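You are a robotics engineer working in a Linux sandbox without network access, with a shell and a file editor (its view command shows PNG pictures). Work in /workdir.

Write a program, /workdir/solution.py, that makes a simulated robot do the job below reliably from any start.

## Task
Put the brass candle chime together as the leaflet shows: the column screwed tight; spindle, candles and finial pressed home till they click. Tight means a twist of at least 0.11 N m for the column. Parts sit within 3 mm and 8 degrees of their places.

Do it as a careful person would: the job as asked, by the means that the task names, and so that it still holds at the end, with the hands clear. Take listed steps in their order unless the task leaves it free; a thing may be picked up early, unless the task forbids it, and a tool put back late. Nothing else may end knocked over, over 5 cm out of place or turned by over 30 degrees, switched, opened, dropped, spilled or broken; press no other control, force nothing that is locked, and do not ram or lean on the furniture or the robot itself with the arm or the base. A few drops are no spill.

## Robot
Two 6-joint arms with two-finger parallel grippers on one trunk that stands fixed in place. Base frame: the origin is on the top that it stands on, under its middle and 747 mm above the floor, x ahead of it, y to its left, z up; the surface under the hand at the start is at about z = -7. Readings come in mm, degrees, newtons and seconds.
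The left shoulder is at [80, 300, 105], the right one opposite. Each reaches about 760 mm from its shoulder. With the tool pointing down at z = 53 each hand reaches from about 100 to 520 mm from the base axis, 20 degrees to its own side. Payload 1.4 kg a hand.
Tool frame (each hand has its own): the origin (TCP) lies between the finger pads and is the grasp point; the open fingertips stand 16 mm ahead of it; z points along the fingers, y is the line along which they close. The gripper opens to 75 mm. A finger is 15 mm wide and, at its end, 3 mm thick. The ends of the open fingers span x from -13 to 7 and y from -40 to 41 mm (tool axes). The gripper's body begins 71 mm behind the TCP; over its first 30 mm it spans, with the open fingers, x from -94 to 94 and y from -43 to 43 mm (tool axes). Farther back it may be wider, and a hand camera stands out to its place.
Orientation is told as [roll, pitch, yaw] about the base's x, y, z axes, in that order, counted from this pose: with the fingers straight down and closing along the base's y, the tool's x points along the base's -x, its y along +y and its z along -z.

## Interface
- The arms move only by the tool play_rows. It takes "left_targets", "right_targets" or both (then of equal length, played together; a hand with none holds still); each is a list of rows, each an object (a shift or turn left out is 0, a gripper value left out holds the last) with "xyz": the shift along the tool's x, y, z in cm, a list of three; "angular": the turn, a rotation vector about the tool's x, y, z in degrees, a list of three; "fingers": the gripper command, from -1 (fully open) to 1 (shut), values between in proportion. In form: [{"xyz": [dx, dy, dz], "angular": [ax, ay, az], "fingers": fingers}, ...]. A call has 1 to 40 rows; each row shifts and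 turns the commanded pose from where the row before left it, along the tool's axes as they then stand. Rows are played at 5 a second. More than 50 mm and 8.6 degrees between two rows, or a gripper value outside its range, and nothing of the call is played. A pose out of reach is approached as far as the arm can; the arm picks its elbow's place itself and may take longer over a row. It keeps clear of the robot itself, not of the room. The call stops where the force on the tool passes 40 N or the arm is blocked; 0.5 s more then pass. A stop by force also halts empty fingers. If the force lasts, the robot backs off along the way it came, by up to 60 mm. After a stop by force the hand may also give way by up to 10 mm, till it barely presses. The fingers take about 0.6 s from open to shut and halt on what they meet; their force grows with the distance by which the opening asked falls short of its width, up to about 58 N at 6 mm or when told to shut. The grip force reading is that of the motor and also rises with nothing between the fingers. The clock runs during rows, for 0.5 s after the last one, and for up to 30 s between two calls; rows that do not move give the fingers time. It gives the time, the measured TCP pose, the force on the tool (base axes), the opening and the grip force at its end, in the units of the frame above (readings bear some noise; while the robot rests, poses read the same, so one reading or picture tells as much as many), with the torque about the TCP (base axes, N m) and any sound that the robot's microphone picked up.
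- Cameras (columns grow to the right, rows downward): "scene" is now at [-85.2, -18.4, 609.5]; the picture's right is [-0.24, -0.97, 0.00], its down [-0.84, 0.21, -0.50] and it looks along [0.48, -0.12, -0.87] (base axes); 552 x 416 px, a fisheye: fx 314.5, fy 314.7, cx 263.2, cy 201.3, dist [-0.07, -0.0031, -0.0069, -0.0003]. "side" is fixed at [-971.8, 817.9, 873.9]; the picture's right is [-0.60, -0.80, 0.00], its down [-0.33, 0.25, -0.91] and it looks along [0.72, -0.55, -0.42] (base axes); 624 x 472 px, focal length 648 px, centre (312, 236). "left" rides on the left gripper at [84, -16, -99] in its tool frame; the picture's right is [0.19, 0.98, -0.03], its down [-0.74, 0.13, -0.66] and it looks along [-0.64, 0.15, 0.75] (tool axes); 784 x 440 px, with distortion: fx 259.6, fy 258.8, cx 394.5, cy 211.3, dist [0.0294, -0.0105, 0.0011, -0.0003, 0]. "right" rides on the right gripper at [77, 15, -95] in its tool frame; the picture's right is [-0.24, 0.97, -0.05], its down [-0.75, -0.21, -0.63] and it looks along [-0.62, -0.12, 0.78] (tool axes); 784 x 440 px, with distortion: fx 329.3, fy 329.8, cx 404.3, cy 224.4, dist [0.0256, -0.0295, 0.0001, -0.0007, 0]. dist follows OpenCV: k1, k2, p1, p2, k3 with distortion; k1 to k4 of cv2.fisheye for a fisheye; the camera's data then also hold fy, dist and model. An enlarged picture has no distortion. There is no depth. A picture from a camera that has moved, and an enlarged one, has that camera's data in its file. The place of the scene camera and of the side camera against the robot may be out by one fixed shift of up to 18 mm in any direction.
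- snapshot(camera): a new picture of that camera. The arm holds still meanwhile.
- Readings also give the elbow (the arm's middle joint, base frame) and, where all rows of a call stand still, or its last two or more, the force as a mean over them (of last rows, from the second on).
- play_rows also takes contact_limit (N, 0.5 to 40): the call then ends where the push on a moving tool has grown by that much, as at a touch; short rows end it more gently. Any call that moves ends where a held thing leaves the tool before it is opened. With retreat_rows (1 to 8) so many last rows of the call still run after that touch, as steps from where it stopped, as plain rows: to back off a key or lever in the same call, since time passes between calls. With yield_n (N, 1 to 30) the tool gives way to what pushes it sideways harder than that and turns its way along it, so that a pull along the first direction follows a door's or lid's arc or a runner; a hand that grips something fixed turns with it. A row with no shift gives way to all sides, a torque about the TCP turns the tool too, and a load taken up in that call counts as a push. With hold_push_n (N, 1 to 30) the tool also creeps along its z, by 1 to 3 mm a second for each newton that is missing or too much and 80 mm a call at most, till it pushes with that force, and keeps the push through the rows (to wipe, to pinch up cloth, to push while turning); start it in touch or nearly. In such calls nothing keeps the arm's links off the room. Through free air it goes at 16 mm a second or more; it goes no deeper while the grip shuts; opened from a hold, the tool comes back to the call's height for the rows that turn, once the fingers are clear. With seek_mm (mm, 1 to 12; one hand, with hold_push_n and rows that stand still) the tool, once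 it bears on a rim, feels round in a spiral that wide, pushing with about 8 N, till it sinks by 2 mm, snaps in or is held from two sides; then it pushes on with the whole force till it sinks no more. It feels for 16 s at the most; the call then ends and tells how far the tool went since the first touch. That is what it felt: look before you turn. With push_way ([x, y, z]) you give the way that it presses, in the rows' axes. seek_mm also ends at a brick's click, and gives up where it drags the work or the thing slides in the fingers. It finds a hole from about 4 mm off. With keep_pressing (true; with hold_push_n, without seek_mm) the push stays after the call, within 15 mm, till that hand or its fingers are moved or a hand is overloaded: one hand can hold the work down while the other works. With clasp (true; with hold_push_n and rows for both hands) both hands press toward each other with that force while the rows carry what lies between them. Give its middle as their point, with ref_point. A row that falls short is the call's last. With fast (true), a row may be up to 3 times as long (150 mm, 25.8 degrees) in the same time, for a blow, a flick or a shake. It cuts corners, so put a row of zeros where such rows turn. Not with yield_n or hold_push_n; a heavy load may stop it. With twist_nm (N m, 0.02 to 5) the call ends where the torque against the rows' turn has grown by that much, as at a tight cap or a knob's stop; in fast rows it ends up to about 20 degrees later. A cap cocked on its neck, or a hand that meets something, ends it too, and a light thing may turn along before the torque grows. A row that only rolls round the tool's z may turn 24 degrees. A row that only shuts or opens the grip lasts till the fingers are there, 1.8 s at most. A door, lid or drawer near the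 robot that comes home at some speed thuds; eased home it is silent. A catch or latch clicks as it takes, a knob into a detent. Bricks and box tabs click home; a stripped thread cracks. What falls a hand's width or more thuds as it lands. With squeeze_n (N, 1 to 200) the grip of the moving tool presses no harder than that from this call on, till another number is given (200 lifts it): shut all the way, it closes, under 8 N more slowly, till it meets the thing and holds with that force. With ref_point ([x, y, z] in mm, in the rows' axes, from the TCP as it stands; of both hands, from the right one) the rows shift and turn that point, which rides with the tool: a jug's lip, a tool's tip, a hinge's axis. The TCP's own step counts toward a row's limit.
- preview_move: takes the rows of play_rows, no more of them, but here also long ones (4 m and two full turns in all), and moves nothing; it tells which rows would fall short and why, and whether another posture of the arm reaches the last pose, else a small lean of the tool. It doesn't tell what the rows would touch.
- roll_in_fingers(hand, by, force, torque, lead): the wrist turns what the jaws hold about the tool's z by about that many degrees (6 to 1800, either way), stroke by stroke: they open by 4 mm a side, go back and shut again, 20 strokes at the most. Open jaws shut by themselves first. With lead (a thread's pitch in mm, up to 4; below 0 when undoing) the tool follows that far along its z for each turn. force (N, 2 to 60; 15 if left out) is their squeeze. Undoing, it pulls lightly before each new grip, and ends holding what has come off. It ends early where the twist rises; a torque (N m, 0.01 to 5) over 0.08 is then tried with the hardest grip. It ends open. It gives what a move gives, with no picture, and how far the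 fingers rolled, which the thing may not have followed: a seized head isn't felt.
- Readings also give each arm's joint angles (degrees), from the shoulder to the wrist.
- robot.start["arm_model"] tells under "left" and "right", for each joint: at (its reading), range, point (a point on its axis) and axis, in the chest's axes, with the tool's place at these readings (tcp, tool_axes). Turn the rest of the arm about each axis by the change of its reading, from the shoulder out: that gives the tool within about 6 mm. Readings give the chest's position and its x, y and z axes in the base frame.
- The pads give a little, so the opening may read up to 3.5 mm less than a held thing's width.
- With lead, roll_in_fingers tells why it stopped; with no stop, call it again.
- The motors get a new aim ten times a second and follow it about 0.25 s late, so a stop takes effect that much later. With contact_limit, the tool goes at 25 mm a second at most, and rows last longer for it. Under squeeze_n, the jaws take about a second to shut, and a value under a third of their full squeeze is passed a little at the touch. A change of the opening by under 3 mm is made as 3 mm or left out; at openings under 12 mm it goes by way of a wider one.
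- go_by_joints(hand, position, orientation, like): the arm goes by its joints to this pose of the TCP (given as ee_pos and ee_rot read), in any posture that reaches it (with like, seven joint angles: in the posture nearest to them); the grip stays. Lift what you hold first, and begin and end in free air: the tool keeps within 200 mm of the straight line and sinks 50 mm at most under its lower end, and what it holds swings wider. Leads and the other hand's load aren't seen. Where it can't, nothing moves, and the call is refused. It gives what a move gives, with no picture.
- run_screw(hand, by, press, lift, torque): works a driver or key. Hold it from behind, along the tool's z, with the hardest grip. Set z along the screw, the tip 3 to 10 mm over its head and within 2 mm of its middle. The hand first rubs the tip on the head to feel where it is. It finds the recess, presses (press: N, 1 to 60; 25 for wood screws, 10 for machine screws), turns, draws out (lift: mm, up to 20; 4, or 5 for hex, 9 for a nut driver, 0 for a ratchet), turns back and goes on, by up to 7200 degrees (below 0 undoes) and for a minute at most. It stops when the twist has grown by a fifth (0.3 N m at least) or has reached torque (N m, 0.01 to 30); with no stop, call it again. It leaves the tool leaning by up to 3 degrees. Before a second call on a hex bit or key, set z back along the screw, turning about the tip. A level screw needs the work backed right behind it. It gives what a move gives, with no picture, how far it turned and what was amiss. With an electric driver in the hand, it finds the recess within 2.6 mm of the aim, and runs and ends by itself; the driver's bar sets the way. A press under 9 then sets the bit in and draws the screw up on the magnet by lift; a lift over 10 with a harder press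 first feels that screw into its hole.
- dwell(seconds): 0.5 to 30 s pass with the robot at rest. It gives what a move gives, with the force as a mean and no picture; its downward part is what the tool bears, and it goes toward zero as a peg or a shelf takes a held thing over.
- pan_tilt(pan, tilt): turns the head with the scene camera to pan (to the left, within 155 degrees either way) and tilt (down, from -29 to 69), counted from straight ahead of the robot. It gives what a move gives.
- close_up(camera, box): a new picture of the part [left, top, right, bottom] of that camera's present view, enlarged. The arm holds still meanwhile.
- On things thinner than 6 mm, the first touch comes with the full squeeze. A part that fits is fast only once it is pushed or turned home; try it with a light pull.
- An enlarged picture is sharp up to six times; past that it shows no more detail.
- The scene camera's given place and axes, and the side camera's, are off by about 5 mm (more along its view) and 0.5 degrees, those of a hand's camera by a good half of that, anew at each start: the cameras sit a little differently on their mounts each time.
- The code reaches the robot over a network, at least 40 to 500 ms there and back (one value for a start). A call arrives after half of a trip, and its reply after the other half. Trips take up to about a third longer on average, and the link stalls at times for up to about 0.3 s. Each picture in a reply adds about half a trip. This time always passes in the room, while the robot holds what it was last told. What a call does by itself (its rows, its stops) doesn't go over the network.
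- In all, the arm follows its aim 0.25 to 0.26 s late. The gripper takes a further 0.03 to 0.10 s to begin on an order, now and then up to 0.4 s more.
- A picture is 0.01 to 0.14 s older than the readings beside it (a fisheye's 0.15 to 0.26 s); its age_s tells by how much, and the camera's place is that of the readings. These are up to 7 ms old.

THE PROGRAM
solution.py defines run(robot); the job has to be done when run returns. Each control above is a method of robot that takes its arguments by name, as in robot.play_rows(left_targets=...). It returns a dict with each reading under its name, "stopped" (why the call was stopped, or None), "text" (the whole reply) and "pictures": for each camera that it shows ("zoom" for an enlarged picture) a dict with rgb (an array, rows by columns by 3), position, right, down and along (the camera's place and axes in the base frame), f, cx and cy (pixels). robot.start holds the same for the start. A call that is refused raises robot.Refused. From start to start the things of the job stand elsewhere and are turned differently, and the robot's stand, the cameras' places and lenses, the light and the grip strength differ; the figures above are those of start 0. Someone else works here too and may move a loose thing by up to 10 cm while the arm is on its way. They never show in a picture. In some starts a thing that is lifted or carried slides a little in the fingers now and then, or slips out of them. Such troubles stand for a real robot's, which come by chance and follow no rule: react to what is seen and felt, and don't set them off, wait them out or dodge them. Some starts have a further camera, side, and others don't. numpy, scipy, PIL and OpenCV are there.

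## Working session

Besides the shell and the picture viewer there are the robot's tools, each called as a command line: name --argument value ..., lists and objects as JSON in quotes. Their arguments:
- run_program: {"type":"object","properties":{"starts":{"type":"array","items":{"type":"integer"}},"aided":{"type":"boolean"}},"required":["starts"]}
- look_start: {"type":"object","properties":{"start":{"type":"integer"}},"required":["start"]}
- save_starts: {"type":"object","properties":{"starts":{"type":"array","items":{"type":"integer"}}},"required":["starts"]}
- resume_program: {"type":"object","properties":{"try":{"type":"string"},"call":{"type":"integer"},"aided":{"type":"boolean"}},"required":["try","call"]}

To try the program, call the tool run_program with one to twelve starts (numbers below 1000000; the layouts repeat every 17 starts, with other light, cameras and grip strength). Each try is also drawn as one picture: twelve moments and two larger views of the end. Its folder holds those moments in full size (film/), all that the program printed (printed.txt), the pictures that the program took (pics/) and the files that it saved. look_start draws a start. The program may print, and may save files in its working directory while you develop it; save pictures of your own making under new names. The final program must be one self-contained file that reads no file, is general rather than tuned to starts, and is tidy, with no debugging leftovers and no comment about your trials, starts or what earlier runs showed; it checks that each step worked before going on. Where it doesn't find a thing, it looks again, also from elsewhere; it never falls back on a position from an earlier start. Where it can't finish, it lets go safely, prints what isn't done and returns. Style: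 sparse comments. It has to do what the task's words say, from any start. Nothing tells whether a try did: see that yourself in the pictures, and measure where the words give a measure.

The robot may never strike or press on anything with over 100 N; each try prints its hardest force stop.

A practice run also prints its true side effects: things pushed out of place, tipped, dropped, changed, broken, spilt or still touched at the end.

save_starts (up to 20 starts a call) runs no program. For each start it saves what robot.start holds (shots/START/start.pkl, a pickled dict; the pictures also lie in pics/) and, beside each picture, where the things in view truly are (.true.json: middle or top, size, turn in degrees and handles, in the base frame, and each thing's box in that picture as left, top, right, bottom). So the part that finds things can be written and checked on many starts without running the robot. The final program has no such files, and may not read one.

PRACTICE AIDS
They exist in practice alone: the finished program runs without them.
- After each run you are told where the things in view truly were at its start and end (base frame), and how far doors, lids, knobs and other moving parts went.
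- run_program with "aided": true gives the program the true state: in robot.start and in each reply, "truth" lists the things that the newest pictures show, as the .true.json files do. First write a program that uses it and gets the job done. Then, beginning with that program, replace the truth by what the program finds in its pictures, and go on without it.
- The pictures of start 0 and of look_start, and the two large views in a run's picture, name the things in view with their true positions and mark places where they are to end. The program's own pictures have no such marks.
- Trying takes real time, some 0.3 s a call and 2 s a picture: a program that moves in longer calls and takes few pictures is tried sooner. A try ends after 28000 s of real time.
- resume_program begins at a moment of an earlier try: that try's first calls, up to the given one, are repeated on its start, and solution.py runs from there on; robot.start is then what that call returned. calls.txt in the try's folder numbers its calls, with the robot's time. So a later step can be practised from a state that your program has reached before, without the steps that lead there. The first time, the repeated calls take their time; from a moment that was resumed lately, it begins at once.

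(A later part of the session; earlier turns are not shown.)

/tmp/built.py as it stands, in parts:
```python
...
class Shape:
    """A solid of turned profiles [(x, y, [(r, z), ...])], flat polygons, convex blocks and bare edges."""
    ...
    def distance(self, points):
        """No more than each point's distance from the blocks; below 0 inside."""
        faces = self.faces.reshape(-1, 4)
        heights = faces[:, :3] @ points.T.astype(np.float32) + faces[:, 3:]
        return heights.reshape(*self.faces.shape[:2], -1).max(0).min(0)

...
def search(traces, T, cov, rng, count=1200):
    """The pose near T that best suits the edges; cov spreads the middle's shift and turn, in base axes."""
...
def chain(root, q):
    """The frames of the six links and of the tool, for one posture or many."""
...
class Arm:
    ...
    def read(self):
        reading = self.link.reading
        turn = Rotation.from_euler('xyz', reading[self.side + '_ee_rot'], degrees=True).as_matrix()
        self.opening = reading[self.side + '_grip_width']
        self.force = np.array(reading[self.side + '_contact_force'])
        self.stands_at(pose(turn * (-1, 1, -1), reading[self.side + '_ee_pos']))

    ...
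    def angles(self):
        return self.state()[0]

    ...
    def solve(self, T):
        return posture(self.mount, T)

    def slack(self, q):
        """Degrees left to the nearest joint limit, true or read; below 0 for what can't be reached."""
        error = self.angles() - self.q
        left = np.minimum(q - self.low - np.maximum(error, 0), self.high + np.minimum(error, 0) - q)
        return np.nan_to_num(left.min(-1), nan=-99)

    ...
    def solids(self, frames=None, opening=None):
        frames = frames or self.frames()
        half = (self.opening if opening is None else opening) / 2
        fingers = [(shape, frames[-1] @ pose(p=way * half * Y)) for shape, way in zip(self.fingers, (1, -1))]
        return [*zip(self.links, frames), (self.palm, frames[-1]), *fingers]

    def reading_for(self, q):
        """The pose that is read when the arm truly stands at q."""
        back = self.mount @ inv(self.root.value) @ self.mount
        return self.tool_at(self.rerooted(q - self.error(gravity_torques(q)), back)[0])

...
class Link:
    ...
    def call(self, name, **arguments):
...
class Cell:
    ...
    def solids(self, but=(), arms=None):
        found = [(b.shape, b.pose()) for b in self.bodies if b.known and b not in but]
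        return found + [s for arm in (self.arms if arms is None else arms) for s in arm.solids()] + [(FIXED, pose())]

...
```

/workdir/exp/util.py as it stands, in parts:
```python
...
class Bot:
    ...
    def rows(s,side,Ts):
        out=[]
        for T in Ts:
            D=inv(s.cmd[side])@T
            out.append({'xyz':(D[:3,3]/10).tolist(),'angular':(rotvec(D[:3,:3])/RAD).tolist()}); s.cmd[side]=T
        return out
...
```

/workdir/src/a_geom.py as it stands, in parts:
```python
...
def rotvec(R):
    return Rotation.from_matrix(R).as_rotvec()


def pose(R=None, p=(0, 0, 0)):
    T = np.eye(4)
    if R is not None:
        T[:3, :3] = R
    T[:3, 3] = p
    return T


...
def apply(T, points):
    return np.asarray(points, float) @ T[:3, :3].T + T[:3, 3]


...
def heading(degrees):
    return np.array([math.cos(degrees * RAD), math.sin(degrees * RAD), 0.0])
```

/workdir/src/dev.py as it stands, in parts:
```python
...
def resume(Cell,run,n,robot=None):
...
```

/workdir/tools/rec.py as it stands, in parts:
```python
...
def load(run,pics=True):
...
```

```bash
cd /workdir && cat src/j_plan.py src/k_work.py src/dev.py; cat solution.py
```

```text
from i_cell import *  # DEV


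# ---------------------------------------------------------------- choosing grasps

SPINS = spin(2, np.arange(0, 360, 12))
SLANTS = (0, 12, -12, 24, -24, 36, -36, 46, -46, 54, -54, 62, -62, 72, -72, 82, -82, 90, -90, 100, -100, 115, -115)
HOVER, LIFT, SPARE = 55, 35, 16


@dataclass
class Grasp:
    arm: Arm
    width: float
    slant: float            # between the fingers and the part's axis
    hold: np.ndarray        # the tool's pose in the part's frame
    part: np.ndarray        # that frame, turned about the axis as the hand needs it
    cost: float


def grasps(cell, body, T, slants=SLANTS):
    """For each arm, band and slant, the best way to take the body from the pose T."""
    parts = pose(frame(T[:3, 2], UP), T[:3, 3]) @ SPINS
    spaces = [Space(cell, arm, body, alone=True) for arm in cell.arms]
    for slant, (height, lowest, width), space in itertools.product(slants, body.kind.bands, spaces):
        space.opening, space.load, space.target = width + SPARE, None, apply(T, body.shape.skin)
        least = 15.5 - (height - lowest - 5.5 * abs(math.sin(slant * RAD))) / max(math.cos(slant * RAD), 0.1)
        depths = np.unique(np.maximum([5, 9, 11, 13], least * (abs(slant) < 50)))
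        holds = np.array([backed(raised(spin(1, 180 - slant), height), depth) for depth in depths])
        tools = (parts @ holds[:, None]).reshape(-1, 4, 4)
        extra = np.repeat(0.25 * (depths - depths[0]), len(parts)) + 8 * abs(tools[:, 2, 1])
        cost, k = space.cheapest(np.stack([tools, backed(tools, 20), backed(tools, HOVER), raised(tools, LIFT)], 1), extra)
        if k is not None:
            yield Grasp(space.arm, width, slant, holds[k // len(parts)], parts[k % len(parts)], cost)


def placing(space, body, local, width, goal, rise, extra=0, bound=math.inf):
    """The cost of lowering a body held at local to the goal, and the goal turned to suit that; None if none does."""
    space.opening, space.load, space.target = width + SPARE * 0.75, apply(local, body.shape.skin), None
    goals = goal @ SPINS
    tools = goals @ inv(local)
    extra = extra(tools) if callable(extra) else extra
    paths = np.stack([tools, raised(tools, rise / 2), raised(tools, rise)], 1)
    cost, k = space.cheapest(paths, extra + 8 * abs(tools[:, 2, 1]), bound)
    return cost, None if k is None else goals[k]


def mates_of(cell, seat):
    return [cell.base] + [b for b in cell.base.riders if b.seat.place == seat.place]


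def best_transfer(cell, body, T, options, goals, rise, mates=()):
    """The cheapest of these grasps that can bring the body from T to one of the goals: cost, grasp, goal's index."""
    best, spaces = (math.inf, None, None), {arm: Space(cell, arm, body, mates, alone=True) for arm in cell.arms}
    for grasp in options:
        start = grasp.cost + (grasp.slant / 35) ** 2
        if start - grasp.cost > best[0]:
            break
        for k, goal in enumerate(goals):
            cost, goal = placing(spaces[grasp.arm], body, inv(grasp.part @ grasp.hold) @ T, grasp.width, goal, rise,
                                 bound=best[0] - start)
            if goal is not None:
                best = start + cost, grasp, k
    return best


def to_seat(cell, body, T, seats):
    steepest = {'screw': 0, 'press': 75, 'hang': 100}[seats[0].finish]
    options = grasps(cell, body, T, [s for s in SLANTS if abs(s) <= steepest])
    goals = [cell.base.pose() @ seat.pose() for seat in seats]
    return best_transfer(cell, body, T, options, goals, seats[0].meet - seats[0].home + 25, mates_of(cell, seats[0]))


def free_spots(cell, body):
    """Level places with room round them, the roomiest and nearest to the base first."""
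    grid = table_grid(20, cell.table() + 20).reshape(-1, 3)
    grid = grid[(grid[:, 0] > 140) & (grid[:, 0] < 480) & (abs(grid[:, 1]) < 520)]
    things = [b.skin() for b in cell.bodies if b.known and b is not body] + [FIXED.skin, cell.clutter]
    room = cKDTree(np.vstack(things)[:, :2]).query(grid[:, :2])[0]
    grid[:, 2] = cell.floor(grid)
    costs, spots = 0.12 * norm(grid - cell.base.middle(), axis=1) - np.minimum(room, 80), []
    for k in np.argsort(costs):
        if room[k] > body.shape.cage[-1, 0] + 18 and all(norm(grid[k] - p) > 70 for p in spots):
            spots.append(grid[k])
    return spots[:14]


def to_spot(cell, body, seats):
    """A grasp and a pose on the table from which the body is easier to fit; standing if it can be stood up."""
    T, spots = body.pose(), free_spots(cell, body)
    options, found = list(grasps(cell, body, T)), []
    for spot in spots if body.kind is not SPINDLE else []:
        cost, grasp, _ = best_transfer(cell, body, T, options, [pose(p=spot)], LIFT)
        if grasp and (cost := cost + to_seat(cell, body, pose(p=spot), seats)[0]) < math.inf:
            found.append((cost, grasp, pose(p=spot)))
        if len(found) == 4:
            break
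    if not found and angle(body.axis(), UP) > 40:
        tilt = min(body.kind.rests, key=lambda rest: abs(rest - angle(body.axis(), UP)))
        for arm, spot in itertools.product(cell.arms, spots):
            outward = spot - arm.mount[:3, 3]
            goal = pose(frame(UP, -outward), spot) @ spin(1, tilt) @ pose(p=-body.shape.middle)
            goal = raised(goal, spot[2] - apply(goal, body.shape.skin)[:, 2].min())
            cost, grasp, _ = best_transfer(cell, body, T, options, [goal], LIFT)
            if grasp and (then := next(grasps(cell, body, goal), None)) and abs(then.slant) < tilt - 20:
                found.append((cost + then.cost + (then.slant / 35) ** 2, grasp, goal))
            if len(found) == 4:
                break
    return min(found, key=lambda entry: entry[0], default=(math.inf, None, None))
from j_plan import *  # DEV


# ---------------------------------------------------------------- taking things up and putting them down

def confirm_grip(arm, width):
    if not width - 6 < arm.opening < width + 4:
        raise Setback(f'the {arm.held.kind.name} is not in the {arm.side} hand as it should be')


def look_at_load(cell, arm):
    body = arm.held
    body.estimate.loosen(spread((0.6, 0.1, 0.6), (0.3, 1.5, 0.3)))
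    if not cell.sight(body, cell.look(arm.camera, body)):
        raise Setback(f'the {body.kind.name} was not seen in the {arm.side} hand')


def look_around(cell, arm, middle):
    """Makes sure that nothing near the middle has been moved."""
    near = [b for b in cell.bodies if b.kind is not LEAFLET and norm(b.middle() - middle) < 130 + b.shape.radius]
    if not cell.check(cell.link.view(arm.camera, middle + ring(130, 0, 24), 30), near):
        raise Setback('something has been moved')


def pick(cell, body, grasp):
    arm = grasp.arm

    def tool(back):
        return backed(realigned(grasp.part, body.pose()) @ grasp.hold, back)

    def look():
        if not cell.sight(body, cell.look(arm.camera, body), widest=3):
            body.found = False
            if view := cell.link.view(arm.camera, body.skin(), 30):
                cell.identify(body, view)
            raise Setback(f'the {body.kind.name} is not where it was')

    cell.park(cell.other(arm))
    arm.open_to(grasp.width + SPARE)
    cell.go(arm, arm.solve(tool(HOVER)))
    look()
    look_around(cell, arm, body.middle())
    space = Space(cell, arm, body)
    if min(space.clearance(arm.solve(tool(back)), NIMBLE) for back in (0, 15, 30, 45)) < TIGHT / 2:
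        raise Setback(f'there is too little room round the {body.kind.name}')
    arm.glide(tool(HOVER - 10))
    arm.settle(tool(24), 1.5, 2)
    look()
    for _ in range(3):
        arm.glide(tool(0), 7)
        look()
        miss = offset(tool(0), arm.pose())[:3]
        dev.log('grasp miss', miss @ arm.pose()[:3, :3])  # DEV
        if norm(miss) < 1.6:
            break
        arm.trim = arm.trim + 0.7 * (arm.solve(tool(0)) - arm.angles())
    arm.open_to(0)
    dev.log('closed', arm.opening, grasp.width, arm.force)  # DEV
    local = inv(arm.pose()) @ body.pose()
    local = pose(swing(local[:3, 2], local[:3, 2] * (1, 0, 1)) @ local[:3, :3], local[:3, 3] * (1, 0, 1))
    body.put(arm.pose() @ local, spread((1.2, 0.5, 1.2), (1, 3, 2)), arm)
    arm.held = body
    confirm_grip(arm, grasp.width)
    arm.glide(raised(arm.pose(), LIFT), 6)
    confirm_grip(arm, grasp.width)
    look_at_load(cell, arm)
    dev.log('in hand', offset(body.local(), local) / spread(1, 1), arm.opening)  # DEV


def let_go(cell, arm):
    """Opens the hand and draws it away from what it held."""
    body, T = arm.held, arm.pose()
    cell.set_down(body, body.pose())
    arm.held = None
    arm.open_to(arm.opening + 0.85 * SPARE)
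    arm.glide(backed(T, HOVER))


def put_down(cell, arm, goal):
    body = arm.held
    goal = placing(Space(cell, arm), body, body.local(), arm.opening, goal, LIFT)[1]
    if goal is None:
        raise Setback(f'the {body.kind.name} cannot be put down there')

    def tool(height):
        return raised(goal, height) @ inv(body.local())

    cell.go(arm, arm.solve(tool(LIFT)))
    look_at_load(cell, arm)
    arm.settle(tool(14), 1.2, 3)
    for h in (3, 0, -2):
        arm.glide(tool(h), 4)
        dev.log('down', h, offset(body.pose(), goal) / spread(1, 1), arm.force)  # DEV
    let_go(cell, arm)
    dev.log('stands', cell.sight(body, cell.look(arm.camera, body)), dev.off(body))  # DEV


# ---------------------------------------------------------------- fitting a part

class Fitting:
    """Brings the part that an arm holds to its seat, watched by all cameras that can see it."""

    def __init__(self, cell, arm, seat):
        self.cell, self.arm, self.body, self.seat = cell, arm, arm.held, seat
        self.mates = mates_of(cell, seat)
        self.guide = self.mates[:3][-1]
        self.cameras = [arm.camera, cell.head]

    def frame(self):
        """The base's frame, as the guiding part stands on it."""
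        return self.guide.pose() @ inv(self.guide.seat.pose()) if self.guide.fitted else self.guide.pose()

    def tool(self, height):
        return realigned(self.turn, self.frame() @ self.seat.pose(height)) @ inv(self.body.local())

    def tip(self):
        """Where part and mate meet."""
        return apply(self.frame(), (*self.seat.place, self.seat.meet + self.body.kind.mouth))

    def state(self):
        """The part's height, how far its mouth is off the mate's axis, and how it leans."""
        T = inv(self.frame() @ self.seat.pose(0)) @ self.body.pose()
        return T[2, 3], apply(T, self.body.kind.mouth * UP)[:2], angle(T[:3, 2], UP)

    def post_watcher(self, corridor):
        """Sets the other hand's camera across the first one's line of sight, clear of these postures."""
        cell, watcher, tip = self.cell, self.cell.other(self.arm), self.tip()
        postures, ways = cell.viewpoints(watcher, tip, 170, 420, 8, 55, 20000)
        along = unit((self.arm.camera.pose()[:3, 3] - tip)[:2])
        costs = (4 * (unit(ways[:, :2]) @ along) ** 2 + 2 * unit(ways)[:, 2] + norm(ways, axis=1) / 120
                 + watcher.awkward(postures))
        marks = np.vstack([tip + ring(7, z, 6) for z in (-12, -3, 8, 20)])
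        if cell.go_to_best(watcher, postures, costs, lambda q: cell.sees(watcher, q, marks, [self.guide, self.body]) > 0.85):
            self.cameras.append(watcher.camera)

    def measure(self, wide=False):
        cell, seen = self.cell, []
        self.body.estimate.loosen(spread((0.2, 0.05, 0.2), (0.1, 0.4, 0.1)))
        for camera in self.cameras:
            if wide:
                seen.append(cell.sight(cell.base, cell.look(camera, cell.base)))
            points = np.vstack([self.body.skin(), self.tip() + ring(22, -22, 60), self.tip() - 50 * UP])
            view = cell.link.view(camera, points, 8)
            seen += [cell.sight(b, view, widest=3) for b in (*self.mates, self.body)]
        dev.log('measured', seen, self.state(), np.sqrt(cell.doubt(self.body, self.guide, self.tip()).diagonal()[:3]))  # DEV
        return seen

    def approach(self):
        cell, arm, seat = self.cell, self.arm, self.seat
        self.turn = placing(Space(cell, arm, mates=self.mates), self.body, self.body.local(), arm.opening,
                            self.frame() @ seat.pose(), seat.meet - seat.home + 25)[1]
        if self.turn is None:
            raise Setback(f'the {self.body.kind.name} cannot be fitted as it is held')
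        cell.go(arm, arm.solve(self.tool(seat.meet + 25)))
        look_at_load(cell, arm)
        self.post_watcher(())
        self.measure(wide=True)

    def line_up(self, gap=10):
        for _ in range(3):
            self.arm.settle(self.tool(self.seat.meet + gap), 0.6)
            self.measure()
            if norm(self.state()[1]) < 0.7:
                break
"""Development aids; never part of the final program."""
import os,pickle,time,copy,resource
import numpy as np, cv2
cv2.setNumThreads(1)
np.set_printoptions(precision=2,suppress=True,linewidth=200)
S=dict(n=0,k=0,t0=time.time(),truth={},sim=0,out='.',echo=False,views=[],all=[])
def fmt(x):
    if isinstance(x,(float,np.floating)): return '%.2f'%x
    if isinstance(x,(list,tuple)): return '['+' '.join(fmt(y) for y in x)+']'
    return str(x)
def log(*a):
    s='%d|%d|%d '%(S['n'],time.time()-S['t0'],time.process_time())+' '.join(fmt(x) for x in a)
    if S['echo']: print(s)
    else: open(S['out']+'/log.txt','a').write(s+'\n')
def draw(traces):
    ims={}
    for t in traces:
        im=ims.setdefault(id(t.view),np.ascontiguousarray(t.view.rgb[...,::-1]))
        uv=t.pixels(t.body.pose())[0]
        for a,h in zip(uv,getattr(t,'hits',np.ones(len(uv)))): cv2.circle(im,tuple((a*16).clip(-1e6,1e6).astype(int)),14,(0,255,0) if h else (255,0,255),-1,16,4)
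    return list(ims.values())
def off(body):
    """believed middle minus the nearest true one"""
    T=[t for t in S['all'] if t['name'].endswith(body.kind.name)]
    if not T: return '?'
    t=min(T,key=lambda t:np.linalg.norm(body.middle()-t['centre']))
    return 'off %s tilt %.0f/%d'%((body.middle()-t['centre']).round(1),np.degrees(np.arccos(np.clip(body.axis()[2],-1,1))),t['tilt'])
def note(truth):
    if not truth: return
    S['truth']=truth; keep=[]
    for t in S['all']:
        same=[u for u in truth if u['name']==t['name']]
        most={'chime candle':4,'bell':2}.get(t['name'],1)
        if len(same)+sum(u['name']==t['name'] for u in keep)<most and all(np.linalg.norm(np.subtract(u['centre'],t['centre']))>5 for u in same): keep.append(t)
    S['all']=list(truth)+keep
def show(traces,tag,*more):
    S['k']+=1; t=traces[0]; wide=t.scale*t.body.shape.radius<70 or t.view.size[0]>800
    if wide and tag=='sight' and t.support>.55: return
    log(' ',tag,'#%d'%S['k'],'%s/%s:%.2f(%d)'%(t.view.camera.name[0],t.body.kind.name[:4]+t.body.kind.name[7:8],t.support,len(t)),*[m.round(1) if isinstance(m,np.ndarray) else m for m in more])
    os.makedirs(S['out']+'/dbg',exist_ok=True)
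    cv2.imwrite(S['out']+'/dbg/%04d.jpg'%S['k'],draw(traces)[0],[1,85])
class Tap:
    """Counts calls and records replies."""
    def __init__(s,robot):
        s.start=robot.start; s.Refused=robot.Refused; s._r=robot; note(robot.start.get('truth'))
        s._f=open('replies.pkl','wb'); s._rec('start',{},robot.start)
    def _rec(s,name,k,r):
        r=dict(r)
        if 'pictures' in r: r['pictures']={c:dict(p,rgb=p['rgb'].shape) for c,p in r['pictures'].items()}
        pickle.dump((S['n'],name,k,r),s._f); s._f.flush()
    def __getattr__(s,name):
        if name.startswith('_'): raise AttributeError(name)
        def f(**k):
            S['n']+=1
            try: r=getattr(s._r,name)(**k)
            except s.Refused as e: log('REFUSED',name,e); s._rec(name,k,{'refused':str(e)}); raise
            s._rec(name,k,r)
            note(r.get('truth'))
            odd=[l for l in r['text'].split('\n') if not l.startswith(('left_','right_','time_s','chest','head pan','taken')) and 'joints allow' not in l and 'of its own' not in l]
            if odd or r['stopped']: log('  >>',name,r['stopped'],odd)
            return r
        return f
def checkpoint(c,tag):
    who=lambda x:None if x is None else (c.arms+c.bodies).index(x)
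    import c_parts; seats=sum(c_parts.STEPS,[])
    pickle.dump(dict(saved=c.belief.save(),found=[b.found for b in c.bodies],carrier=[who(b.carrier) for b in c.bodies],seat=[b.seat and seats.index(b.seat) for b in c.bodies],riders=[who(b) for b in c.base.riders],
      clutter=c.clutter,arms=[(a.aim,a.trim,who(a.held),a.calibrated) for a in c.arms],reading={k:v for k,v in c.link.reading.items() if k!='pictures'},all=S['all'],first=S.get('first',os.getcwd())),open('ck%d.pkl'%S['n'],'wb'))
    log('CHECKPOINT',tag)
def resume(Cell,run,n,robot=None):
    import sys,c_parts; sys.path.insert(0,'/workdir/tools'); import rec
    W=pickle.load(open('/workdir/runs/%s/ck%d.pkl'%(run,n),'rb')); c=Cell(rec.Replay(W['first'],False)); who=lambda i:None if i is None else (c.arms+c.bodies)[i]; seats=sum(c_parts.STEPS,[])
    c.link.reading=W['reading']
    for a,(aim,trim,held,cal) in zip(c.arms,W['arms']): a.read(); a.aim,a.trim,a.held,a.calibrated=aim,trim,who(held),cal
    c.belief.restore(W['saved']); c.clutter=W['clutter']; c.base.riders=[who(i) for i in W['riders']]
    for b,f,k,s in zip(c.bodies,W['found'],W['carrier'],W['seat']): b.found,b.carrier,b.seat=f,who(k),None if s is None else seats[s]
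    S.update(n=n,all=W['all'],first=W['first'])
    if robot: c.link.robot=Tap(robot)
    return c
def mem(): return resource.getrusage(resource.RUSAGE_SELF).ru_maxrss//1024
import sys,pickle,re; sys.path.insert(0,'/workdir/src')
from k_work import *
def run(robot):
    c=dev.resume(Cell,'013_start30',60,robot); a=c.arms[1]; rng=c.rng; out=[]; dev.log=lambda *a:0
    I=np.eye(4); G=[Shape(blocks=[FIXED.corners[i:j]]) for i,j in((8,16),(16,32),(32,48))]
    other=np.vstack([apply(T,s.skin) for s,T in c.arms[0].solids()])
    def dist(q):
        S=a.solids(chain(a.mount,q)); P=[g.skin for g in G]+[apply(T,s.skin) for s,T in S[:2]]+[other]
        D=np.array([[s.distance(apply(inv(T),p)).min() for p in P] for s,T in S[2:]]); D[0,3:5]=999; return D
    for which,count in enumerate((40,30,40,40,10,25)):
      n=0
      for tr in range(3000):
        if n>=count: break
        p=[(70,-300,15),(30,-40,30),(0,-90,110),(80,-300,40),(80,-300,170),(150,230,150)][which]+rng.normal(size=3)*[(60,130,15),(50,50,20),(70,50,70),(130,130,40),(120,120,60),(80,60,80)][which]
        T=pose(rot(rng.normal(size=3)*.45)@rot(UP*rng.uniform(0,7))@rot(Y*math.pi),p); q=a.solve(T)
        if a.slack(q)<8 or p[2]<5: continue
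        D=dist(q)
        if not(-8<D[:,which].min()<10) or np.delete(D,which,1).min()<30: continue
        g=np.array([dist(q+.3*e/LEVERS)[:,which].min()-D[:,which].min() for e in np.eye(6)]); g=unit(g)/max(norm(g)/.3,.6)/LEVERS
        Q=q+np.linspace(60,-12,25)[:,None]*g
        if a.slack(Q).min()<3 or dist(Q[0]).min()<45: continue
        top=HOME+Q[0]*(1,0,0,0,0,1); way=[*np.linspace(a.angles(),top,7)[1:],*np.linspace(top,Q[0],9)[1:-1],*Q]; rows=[]; aim=a.aim
        for w in way:
            T=a.reading_for(w); s=inv(aim)@T; aim=T; rows.append({'xyz':(s[:3,3]/10).tolist(),'angular':(rotvec(s[:3,:3])/RAD).tolist()})
        try: t=c.link.call('preview_move',right_targets=rows)['text']
        except Setback as e: t=str(e)
        m=re.search(r'\(row (\d+): ([^;]*);',t); n+=1
        k=int(m[1])-1 if m else len(way)-1
        out.append((which,k-13,m[2] if m else t,dist(way[k]),dist(a.solve(a.reading_for(way[k]))),way[k],a.solve(a.reading_for(way[k]))))
    pickle.dump(out,open('probe.pkl','wb'))
```

```bash
cd /workdir && cat > solution.py <<'EOF'
import sys,pickle,re; sys.path.insert(0,'/workdir/src')
from k_work import *
def run(robot):
    c=dev.resume(Cell,'013_start30',60,robot); a=c.arms[1]; rng=c.rng; out=[]; dev.log=lambda *a:0
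    I=np.eye(4); G=[Shape(blocks=[FIXED.corners[i:j]]) for i,j in((8,16),(16,32),(32,48))]
    other=np.vstack([apply(T,s.skin) for s,T in c.arms[0].solids()])
    def dist(q):
        S=a.solids(chain(a.mount,q)); P=[g.skin for g in G]+[apply(T,s.skin) for s,T in S[:2]]+[other]
        D=np.array([[s.distance(apply(inv(T),p)).min() for p in P] for s,T in S[2:]]); D[0,3:5]=999; return D
    n=0
    for tr in range(20000):
        if n>=120: break
        p=np.array([rng.uniform(-20,110),rng.uniform(-190,30),rng.uniform(10,260)])
        T=pose(rot(rng.normal(size=3)*.45)@rot(UP*rng.uniform(0,7))@rot(Y*math.pi),p); q=a.solve(T)
        if a.slack(q)<6 or q[0]<50: continue
        D=dist(q)
        if not(-15<D[:,1:3].min()<15) or D[:,3:].min()<25: continue
        Q=q+np.linspace(-45,0,26)[:,None]*np.eye(6)[0]
        top=HOME+Q[0]*(1,0,0,0,0,1); way=[*np.linspace(a.angles(),top,7)[1:],*np.linspace(top,Q[0],9)[1:-1],*Q]; rows=[]; aim=a.aim
        for w in way:
            T=a.reading_for(w); s=inv(aim)@T; aim=T; rows.append({'xyz':(s[:3,3]/10).tolist(),'angular':(rotvec(s[:3,:3])/RAD).tolist()})
        try: t=c.link.call('preview_move',right_targets=rows)['text']
        except Setback as e: t=str(e)
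        m=re.search(r'\(row (\d+): ([^;]*);',t); n+=1
        k=int(m[1])-1 if m else len(way)-1
        out.append((k-13,m[2] if m else t,dist(way[k]),dist(a.solve(a.reading_for(way[k]))),way[k],a.solve(a.reading_for(way[k])),t))
    pickle.dump(out,open('probe.pkl','wb')); print(n)
EOF
ls runs; cat tools/lg.sh; cat tools/ed.py; cat tools/mont.py
```

```text
002_start0
003_start0
004_start0
005_start11
005_start13
005_start2
006_start2
007_start12
007_start2
008_start17
009_start17
009_start19
010_start20
010_start21
010_start22
010_start23
010_start24
010_start26
010_start27
010_start28
010_start29
010_start30
010_start31
010_start32
011_start23
011_start24
011_start29
011_start32
012_start30
013_start30
014_start30
015_start30
#!/bin/bash
# lg.sh run [from-pattern] : compact log
f=$(ls -d /workdir/runs/*$1* | tail -1)/log.txt
sed -n "/${2:-.}/,\$p" $f | sed 's/  */ /g; s/\[ /[/g; s/ \]/]/g; s/|[0-9]*|[0-9]*//' | cut -c1-${3:-170}
def sub(f,a,b,n=1):
    f='/workdir/src/'+f if '/' not in f else f
    s=open(f).read(); assert s.count(a)>=1,('missing',f,a); assert n==0 or s.count(a)==n,('count',s.count(a),f,a); open(f,'w').write(s.replace(a,b))
def redef(f,name,text):
    """replace def/class `name` (as the header begins, e.g. 'def fit(') by text"""
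    f='/workdir/src/'+f if '/' not in f else f
    L=open(f).read().split('\n'); I=[i for i,l in enumerate(L) if l.strip().startswith(name)]; assert len(I)==1,(name,I)
    i=I[0]; ind=len(L[i])-len(L[i].lstrip()); j=i+1
    while j<len(L) and (not L[j].strip() or len(L[j])-len(L[j].lstrip())>ind): j+=1
    while not L[j-1].strip(): j-=1
    if not text.strip():
        while j<len(L) and not L[j].strip(): j+=1
        L[i:j]=[]
    else: L[i:j]=text.strip('\n').split('\n')
    open(f,'w').write('\n'.join(L))
import sys,cv2,numpy as np
def mont(files,out,cols,scale=1.0,label=True):
    ims=[]
    for f in files:
        im=cv2.imread(f) if isinstance(f,str) else f
        if scale!=1: im=cv2.resize(im,None,fx=scale,fy=scale,interpolation=cv2.INTER_AREA if scale<1 else cv2.INTER_CUBIC)
        if label and isinstance(f,str):
            t='/'.join(f.split('/')[-3:]).replace('pics/','').replace('.png','')
            cv2.putText(im,t,(3,12),0,0.4,(0,0,0),3);cv2.putText(im,t,(3,12),0,0.4,(255,255,255),1)
        ims.append(im)
    h=max(i.shape[0] for i in ims);w=max(i.shape[1] for i in ims)
    rows=(len(ims)+cols-1)//cols
    M=np.zeros((rows*h,cols*w,3),np.uint8)
    for k,i in enumerate(ims): M[k//cols*h:k//cols*h+i.shape[0],k%cols*w:k%cols*w+i.shape[1]]=i
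    cv2.imwrite(out,M)
if __name__=='__main__':
    mont(sys.argv[4:],sys.argv[1],int(sys.argv[2]),float(sys.argv[3]))
```

resume_program --try "013_start30" --call 60 --aided true

```text
start 30: the program ran to its end; ended at 175 s after 120 calls; force stops 0; side effects: none; picture: runs/016_start30/film.png
truly, at the start (base frame, mm): chime base middle [365.0, -6.0, 46.0], turned -30.0 degrees; boat carousel middle [238.0, -296.0, 44.0], turned 51.0 degrees; fan wheel middle [359.0, -323.0, 16.0], turned -30.0 degrees; bell middle [191.0, 245.0, 11.0], turned 80.0 degrees; bell middle [463.0, 133.0, 19.0], turned -131.0 degrees; column middle [143.0, -151.0, 8.0], turned 6.0 degrees; spindle middle [413.0, -196.0, 61.0], turned -92.0 degrees; finial middle [326.0, -420.0, 6.0], turned -103.0 degrees; chime candle middle [339.0, 277.0, 46.0], turned -128.0 degrees; chime candle middle [417.0, 256.0, 46.0], turned 29.0 degrees; chime candle middle [322.0, 168.0, 46.0], turned -174.0 degrees; chime candle middle [388.0, 147.0, 46.0], turned 23.0 degrees; brass parts board middle [335.0, -273.0, 8.0], turned -92.0 degrees; candle board middle [402.0, 190.0, 8.0], turned -108.0 degrees; yellow napkin middle [459.0, 615.0, 11.0], its own corners [[353.0, 680.0, 0.0], [373.0, 588.0, -4.0], [497.0, 510.0, -1.0], [500.0, 666.0, 0.0]], 33% lying open; leaflet middle [617.0, -22.0, 128.0], turned -97.0 degrees
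truly, at the end (base frame, mm): chime base middle [365.0, -6.0, 46.0], turned -30.0 degrees; boat carousel middle [238.0, -296.0, 44.0], turned 51.0 degrees; fan wheel middle [359.0, -323.0, 16.0], turned -30.0 degrees; bell middle [191.0, 245.0, 11.0], turned 80.0 degrees; bell middle [463.0, 133.0, 19.0], turned -131.0 degrees; column middle [143.0, -151.0, 8.0], turned 6.0 degrees; spindle middle [413.0, -196.0, 61.0], turned -92.0 degrees; finial middle [326.0, -420.0, 6.0], turned -103.0 degrees; chime candle middle [339.0, 277.0, 46.0], turned -128.0 degrees; chime candle middle [417.0, 256.0, 46.0], turned 29.0 degrees; chime candle middle [322.0, 168.0, 46.0], turned -174.0 degrees; chime candle middle [388.0, 147.0, 46.0], turned 23.0 degrees; orange t-shirt middle [129.0, -661.0, 31.0], its own corners (two of the hem, then the upper outer ends) [[83.0, -659.0, -1.0], [122.0, -672.0, -3.0], [162.0, -740.0, -3.0], [126.0, -557.0, -3.0]], the middle of its top edge [184.0, -656.0, 3.0], 20% lying open; yellow napkin middle [459.0, 615.0, 11.0], its own corners [[353.0, 680.0, 0.0], [373.0, 588.0, -4.0], [497.0, 510.0, -1.0], [500.0, 666.0, 0.0]], 33% lying open; brass parts board middle [335.0, -273.0, 8.0], turned -92.0 degrees
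120
```

View /workdir/start0/pics/000_side.png

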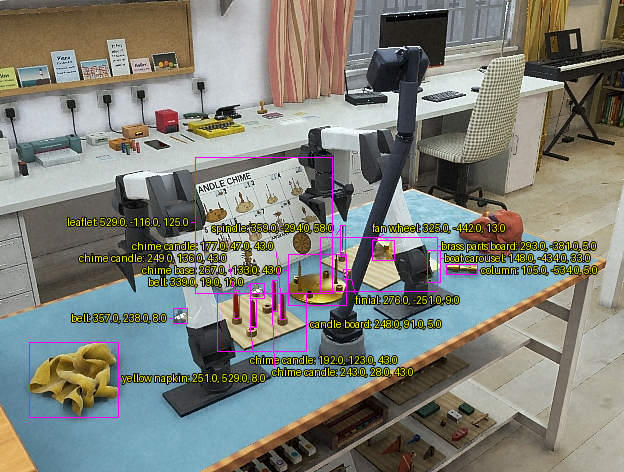

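```bash
cd /workdir && cat > exp/t_probe.py <<'EOF'
import pickle,numpy as np,sys
np.set_printoptions(precision=0,suppress=True,linewidth=200)
O=pickle.load(open(sys.argv[1]+'/probe.pkl','rb'))
import collections
print(collections.Counter(o[1][:60] for o in O))
for o in O[:60]:
    k,why,D,Dr,q,qr,t=o
    print(k,why[:12],'foot',Dr[:,1],'mast',Dr[:,2],'|',D[:,1].min().round(),D[:,2].min().round(),q)
EOF
python3 exp/t_probe.py runs/016_start30
```

```text
Counter({"the arm would meet the robot's body": 65, 'every row is in reach': 55})
25 every row is foot [179. 107.  52.  30.  93.  12.] mast [ 81.  20.  62.  39. 124.  27.] | 5.0 14.0 [ 98. -22.  59.  41.  24. -94.]
20 the arm woul foot [146. 138.  90.  68.  21.   8.] mast [98. 96. 49. 24.  1. 24.] | 4.0 -6.0 [ 75.  12.  24.  58.  43. -42.]
25 the arm woul foot [197. 176. 116.  94.  63.  50.] mast [36. -1. 30. -5. 59. -9.] | 41.0 -14.0 [102. -10.  32.  63. -11. -80.]
25 the arm woul foot [156. 125.  69.  47.  -1.  81.] mast [ 48.  43.  41.  18.   4. 102.] | -1.0 -6.0 [89.  8. 24. 63. -9. 30.]
23 the arm woul foot [227. 169.  91.  59.  11.  45.] mast [30. 22. 27. -6. 11. 43.] | 9.0 -2.0 [ 96.  20.   0.  77. -22.  48.]
25 every row is foot [230. 188. 132.  94.  43.  53.] mast [119. 113. 100.   8.  65.  69.] | 36.0 2.0 [73.  5. 16. 68. -1. 60.]
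25 every row is foot [258. 216. 179. 157.  88.  88.] mast [104.  98.  62.   9.  -0.  44.] | 80.0 -2.0 [ 81. -21.  31.  64.  22.  89.]
25 every row is foot [126.  71.  61.  36.  22. 122.] mast [ 60.  53.  65.  37.  32. 108.] | 13.0 26.0 [84.  9. 33. 71. -6. 52.]
0 the arm woul foot [ 84.  44.  55.  80.  90. 126.] mast [ 62.  59.  44. 125. 146. 146.] | 33.0 37.0 [ 80.  18.  42.  54. -53.  28.]
24 the arm woul foot [174. 125.  77.  54.   0.  51.] mast [114.  33.  33.  11.   4.   9.] | 1.0 -0.0 [125. -30.  66.   6. -46. -28.]
22 the arm woul foot [147. 121.  55.  33.  16.  83.] mast [41. 31. 46. 15.  2. 95.] | 11.0 -5.0 [ 92.  -5.  40.  47. -18.  -9.]
23 the arm woul foot [239. 191. 139.  98.  39.  36.] mast [80. 78. 63. -8. 30. 29.] | 30.0 -3.0 [84.  4. 15. 68. -3. 86.]
25 every row is foot [180. 180. 141. 118.  40.  40.] mast [119. 116.  67.  39.  11.  54.] | 33.0 3.0 [ 72. -14.  39.  55.  27.  41.]
25 every row is foot [312. 238. 192. 170. 103.  88.] mast [84. 73. 51. -5. 20. 12.] | 80.0 -8.0 [ 91. -18.  21.  60.   0.  93.]
24 the arm woul foot [124. 121.  77.  55.   2.  34.] mast [129. 124.  76.  37.  27.  53.] | 5.0 24.0 [65. 26. 20. 71. 28. 51.]
22 the arm woul foot [254. 196. 142. 112.  40.  44.] mast [48. 40. 31.  4. -8. 60.] | 33.0 -10.0 [93. 11.  5. 69. -5. 11.]
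20 the arm woul foot [164.  99.  58.  36.  -5.  18.] mast [65. 47. 27.  2.  5. 17.] | -6.0 -5.0 [ 89. -15.  57.  16.  12. -56.]
23 the arm woul foot [227. 175. 133. 110.  39.  28.] mast [81. 74. 36. 18. -1. 32.] | 21.0 -6.0 [84. 11. 10. 70. 20. -9.]
8 the arm woul foot [159.  89.  39.  17.  25.  25.] mast [90.  4. 42.  4. 48. -0.] | 14.0 -3.0 [113. -18.  66.  16. -49. -72.]
25 every row is foot [357. 288. 184. 158. 138. 138.] mast [135. 130.  96.  74.  53.  20.] | 129.0 8.0 [ 78. -25.  18.  77.  56. -94.]
25 every row is foot [335. 266. 203. 180.  98. 109.] mast [77. 50. 58. 19. 10. 97.] | 93.0 0.0 [ 97. -14.  15.  76. -11.  -9.]
25 every row is foot [245. 209. 146. 124.  47.  83.] mast [ 86.   4.  59.  37.  23. 105.] | 46.0 -4.0 [118. -18.  31.  75. -26.  90.]
10 the arm woul foot [142.  80.  32.   3.  -7.  81.] mast [47. 23. 50. 10.  3. 75.] | -6.0 1.0 [ 93.  -7.  54.  23. -29. -22.]
25 every row is foot [175. 142.  92.  69.   8.  78.] mast [59. 55. 43. 24. 12. 99.] | 6.0 4.0 [ 87.   8.  20.  56.  -3. -22.]
25 the arm woul foot [143. 113.  61.  38.  -3.  28.] mast [62. 59. 50. -3. 17. 52.] | -0.0 3.0 [84.  6. 30. 44. -4. 51.]
25 every row is foot [200. 182. 131. 108.  80.  80.] mast [92.  8. 56. 19. 19. 49.] | 73.0 0.0 [109. -24.  42.  60.   2.  27.]
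25 every row is foot [196. 170. 115.  92.  10.  34.] mast [118. 113.  80.  21.  28.  46.] | 4.0 11.0 [72. 23.  6. 76. 15. 55.]
17 the arm woul foot [191. 160. 105.  73.  31.  38.] mast [90. 86. 77. -5. 51. 51.] | 21.0 -1.0 [80.  3. 22. 62. -4. 74.]
18 the arm woul foot [206. 177. 120.  68. 103.  91.] mast [73. 53. 76. -9. 68. 68.] | 64.0 -3.0 [ 93. -21.  39.  43. -42.  96.]
14 the arm woul foot [133. 147.  87.  65.  -0.  54.] mast [117. 115.  73.  29.  18.  84.] | -1.0 15.0 [69.  6. 34. 56. 19. 44.]
21 the arm woul foot [209. 152. 114.  90.  26.  16.] mast [78. 71. 48. 15.  4. 25.] | 13.0 2.0 [83. 10. 14. 55. 13. 25.]
25 every row is foot [275. 217. 139. 117.  70. 114.] mast [129.  30.  42.   7.   1.  60.] | 67.0 -9.0 [111. -29.  35.  46. -34. -11.]
23 the arm woul foot [167. 130.  89.  67.   5.   4.] mast [73. 68. 26. -1. -9. 26.] | 0.0 -9.0 [ 83.  14.  18.  62.  29. -73.]
25 every row is foot [372. 293. 212. 152. 108. 108.] mast [105.  58.  54.  11.  24.  40.] | 103.0 6.0 [103. -14.   7.  77. -23.  87.]
25 every row is foot [183. 143.  94.  69.  34.  88.] mast [ 69.  65.  56.  37.  22. 110.] | 26.0 12.0 [85.  4. 22. 73. -2.  3.]
21 the arm woul foot [222. 158. 124.  99.  29.  36.] mast [81. 75. 48. 24.  2. 60.] | 21.0 -1.0 [ 83.   7.  15.  54.  15. -10.]
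25 every row is foot [163.  92.  76.  61.  56. 146.] mast [ 57.  -0.  61.  44.  38. 113.] | 44.0 -7.0 [112. -12.  44.  72. -33.  59.]
13 the arm woul foot [125.  87.  35.   3.  -5.  60.] mast [78. 66. 57. 16. 16. 49.] | -7.0 12.0 [ 82. -11.  69. -14.  -6. -62.]
25 every row is foot [208. 147.  91.  52.  30.  62.] mast [105.  70.  33.   5.  -6.  63.] | 28.0 -7.0 [ 92. -34.  60.   1.   5. -30.]
25 every row is foot [373. 286. 211. 157. 109. 109.] mast [105.  44.  30.  12.  -3.  67.] | 105.0 -9.0 [109. -10.   3.  74. -26.  37.]
25 every row is foot [277. 232. 178. 152.  73.  76.] mast [119.  65.  53.  22.  40.  16.] | 65.0 4.0 [ 95. -33.  37.  52.  18. -85.]
25 every row is foot [180. 159. 115.  93.  69.  31.] mast [68.  3. 46. 29. 93. 16.] | 28.0 1.0 [123. -16.  41.  61. -23. -88.]
24 the arm woul foot [335. 261. 211. 189. 107. 107.] mast [ 65.  45.  32.   5.  40. -10.] | 99.0 -6.0 [  98.  -10.   12.   72.    8. -107.]
21 the arm woul foot [159. 151. 104.  82.  19.  43.] mast [107. 105.  58.  30.   4.  68.] | 16.0 1.0 [73. 11. 22. 67. 26. 21.]
25 every row is foot [219. 189. 142. 120.  48.  62.] mast [61. 55. 36.  5. -4. 64.] | 38.0 -8.0 [ 90.  -5.  25.  65.   1. -24.]
25 every row is foot [188. 127.  98.  75.  71. 149.] mast [ 68.  10.  72.  69.  49. 151.] | 57.0 8.0 [119. -16.  39.  79. -16.  99.]
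7 the arm woul foot [167. 113.  60.  36.  38.  39.] mast [31. 28. 30. -3. -1. 53.] | 30.0 -9.0 [ 93.  18.  13.  75. -18. -47.]
21 the arm woul foot [146. 106.  65.  44.  47.   2.] mast [62. 56. 30. -3. 36. -6.] | -4.0 -12.0 [ 85.   2.  34.  61.  24. -87.]
25 the arm woul foot [212. 151. 101.  78.   7.  17.] mast [46. 41. 31. -4.  5. 14.] | 1.0 -4.0 [91. 18.  6. 78. -2. 85.]
25 every row is foot [177. 162. 113.  91.  24.  14.] mast [119. 115.  72.  40.  39.  13.] | 8.0 3.0 [71. 16. 16. 68. 23. 96.]
25 every row is foot [343. 266. 211. 189. 142. 134.] mast [123. 116.  68.  34.   3.  16.] | 119.0 -1.0 [79. -5.  5. 76. 34. 62.]
25 every row is foot [231. 178. 120.  98.  84.  44.] mast [117. 109.  71.  37.   2.  16.] | 40.0 2.0 [74.  8. 13. 56. 49.  2.]
25 every row is foot [168. 150. 110.  88.  33.  33.] mast [78. 70. 42. 17.  4. 50.] | 24.0 -6.0 [ 84. -16.  43.  49.  23.  13.]
22 the arm woul foot [186. 131.  94.  71.   1.  48.] mast [88. 76. 62. 28.  9. 84.] | 1.0 8.0 [80. 23.  6. 61. 14. -6.]
25 every row is foot [128. 117.  89.  66.   9.  34.] mast [136. 129.  77.  45.  20.  71.] | 5.0 14.0 [ 63. -10.  53.  14.  33.  25.]
19 the arm woul foot [113. 111.  60.  38.  34.  -2.] mast [135. 133.  72.  41.  55.  30.] | -2.0 33.0 [61. 16. 47. 19. 49. 91.]
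21 the arm woul foot [134.  97.  42.  19.  -3.  87.] mast [ 58.  50.  47.  22.   9. 108.] | -8.0 6.0 [85. 22. 16. 55. -8. -0.]
25 every row is foot [360. 243. 180. 145. 102. 120.] mast [126.  72.  32.   1.  -4.  64.] | 102.0 -12.0 [112. -23.  17.  52. -27. -18.]
18 the arm woul foot [182. 139.  84.  62.   8.  48.] mast [70.  6. 37.  6. -8. 70.] | -1.0 -9.0 [100. -19.  49.  41.  -9.  27.]
25 the arm woul foot [235. 175. 119.  96.  30.  64.] mast [ 28.  23.  15.  -6. -10.  76.] | 25.0 -12.0 [ 98.   1.  17.  53.  -9. -32.]
```

```bash
cd /workdir && python3 - <<'EOF'
s=open('solution.py').read()
s=s.replace("p=np.array([rng.uniform(-20,110),rng.uniform(-190,30),rng.uniform(10,260)])","p=np.array([80,-300,rng.uniform(20,200)])+heading(rng.uniform(-30,30))*rng.uniform(40,170)")
s=s.replace("if a.slack(q)<6 or q[0]<50: continue","if a.slack(q)<6 or abs(q[0])>45: continue")
s=s.replace("if not(-15<D[:,1:3].min()<15) or D[:,3:].min()<25: continue","if not(-15<D[:,3:5].min()<10) or D[:,:3].min()<15: continue")
s=s.replace("Q=q+np.linspace(-45,0,26)[:,None]*np.eye(6)[0]","Q=q+np.linspace(1,0,26)[:,None]*np.array([0,0,-18,0,0,0])")
s=s.replace("n>=120","n>=50")
open('solution.py','w').write(s)
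s=open('exp/t_probe.py').read()
s=s.replace("'foot',Dr[:,1],'mast',Dr[:,2],'|',D[:,1].min().round(),D[:,2].min().round()","'l0',Dr[1:,3],'l1',Dr[1:,4],Dr[:,0].min().round()")
open('exp/t_probe.py','w').write(s)
EOF
```

```text
(no output)
```

resume_program --try "013_start30" --call 60

```text
start 30: the program ran to its end; ended at 161 s after 50 calls; force stops 0; side effects: none; picture: runs/017_start30/film.png
truly, at the start (base frame, mm): chime base middle [365.0, -6.0, 46.0], turned -30.0 degrees; boat carousel middle [238.0, -296.0, 44.0], turned 51.0 degrees; fan wheel middle [359.0, -323.0, 16.0], turned -30.0 degrees; bell middle [191.0, 245.0, 11.0], turned 80.0 degrees; bell middle [463.0, 133.0, 19.0], turned -131.0 degrees; column middle [143.0, -151.0, 8.0], turned 6.0 degrees; spindle middle [413.0, -196.0, 61.0], turned -92.0 degrees; finial middle [326.0, -420.0, 6.0], turned -103.0 degrees; chime candle middle [339.0, 277.0, 46.0], turned -128.0 degrees; chime candle middle [417.0, 256.0, 46.0], turned 29.0 degrees; chime candle middle [322.0, 168.0, 46.0], turned -174.0 degrees; chime candle middle [388.0, 147.0, 46.0], turned 23.0 degrees; brass parts board middle [335.0, -273.0, 8.0], turned -92.0 degrees; candle board middle [402.0, 190.0, 8.0], turned -108.0 degrees; yellow napkin middle [459.0, 615.0, 11.0], its own corners [[353.0, 680.0, 0.0], [373.0, 588.0, -4.0], [497.0, 510.0, -1.0], [500.0, 666.0, 0.0]], 33% lying open; leaflet middle [617.0, -22.0, 128.0], turned -97.0 degrees
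truly, at the end (base frame, mm): chime base middle [365.0, -6.0, 46.0], turned -30.0 degrees; boat carousel middle [238.0, -296.0, 44.0], turned 51.0 degrees; fan wheel middle [359.0, -323.0, 16.0], turned -30.0 degrees; bell middle [191.0, 245.0, 11.0], turned 80.0 degrees; bell middle [463.0, 133.0, 19.0], turned -131.0 degrees; column middle [143.0, -151.0, 8.0], turned 6.0 degrees; spindle middle [413.0, -196.0, 61.0], turned -92.0 degrees; finial middle [326.0, -420.0, 6.0], turned -103.0 degrees; chime candle middle [339.0, 277.0, 46.0], turned -128.0 degrees; chime candle middle [417.0, 256.0, 46.0], turned 29.0 degrees; chime candle middle [322.0, 168.0, 46.0], turned -174.0 degrees; chime candle middle [388.0, 147.0, 46.0], turned 23.0 degrees; orange t-shirt middle [129.0, -661.0, 31.0], its own corners (two of the hem, then the upper outer ends) [[83.0, -659.0, -1.0], [122.0, -672.0, -3.0], [162.0, -740.0, -3.0], [126.0, -557.0, -3.0]], the middle of its top edge [184.0, -656.0, 3.0], 20% lying open; yellow napkin middle [459.0, 615.0, 11.0], its own corners [[353.0, 680.0, 0.0], [373.0, 588.0, -4.0], [497.0, 510.0, -1.0], [500.0, 666.0, 0.0]], 33% lying open; brass parts board middle [335.0, -273.0, 8.0], turned -92.0 degrees
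50
```

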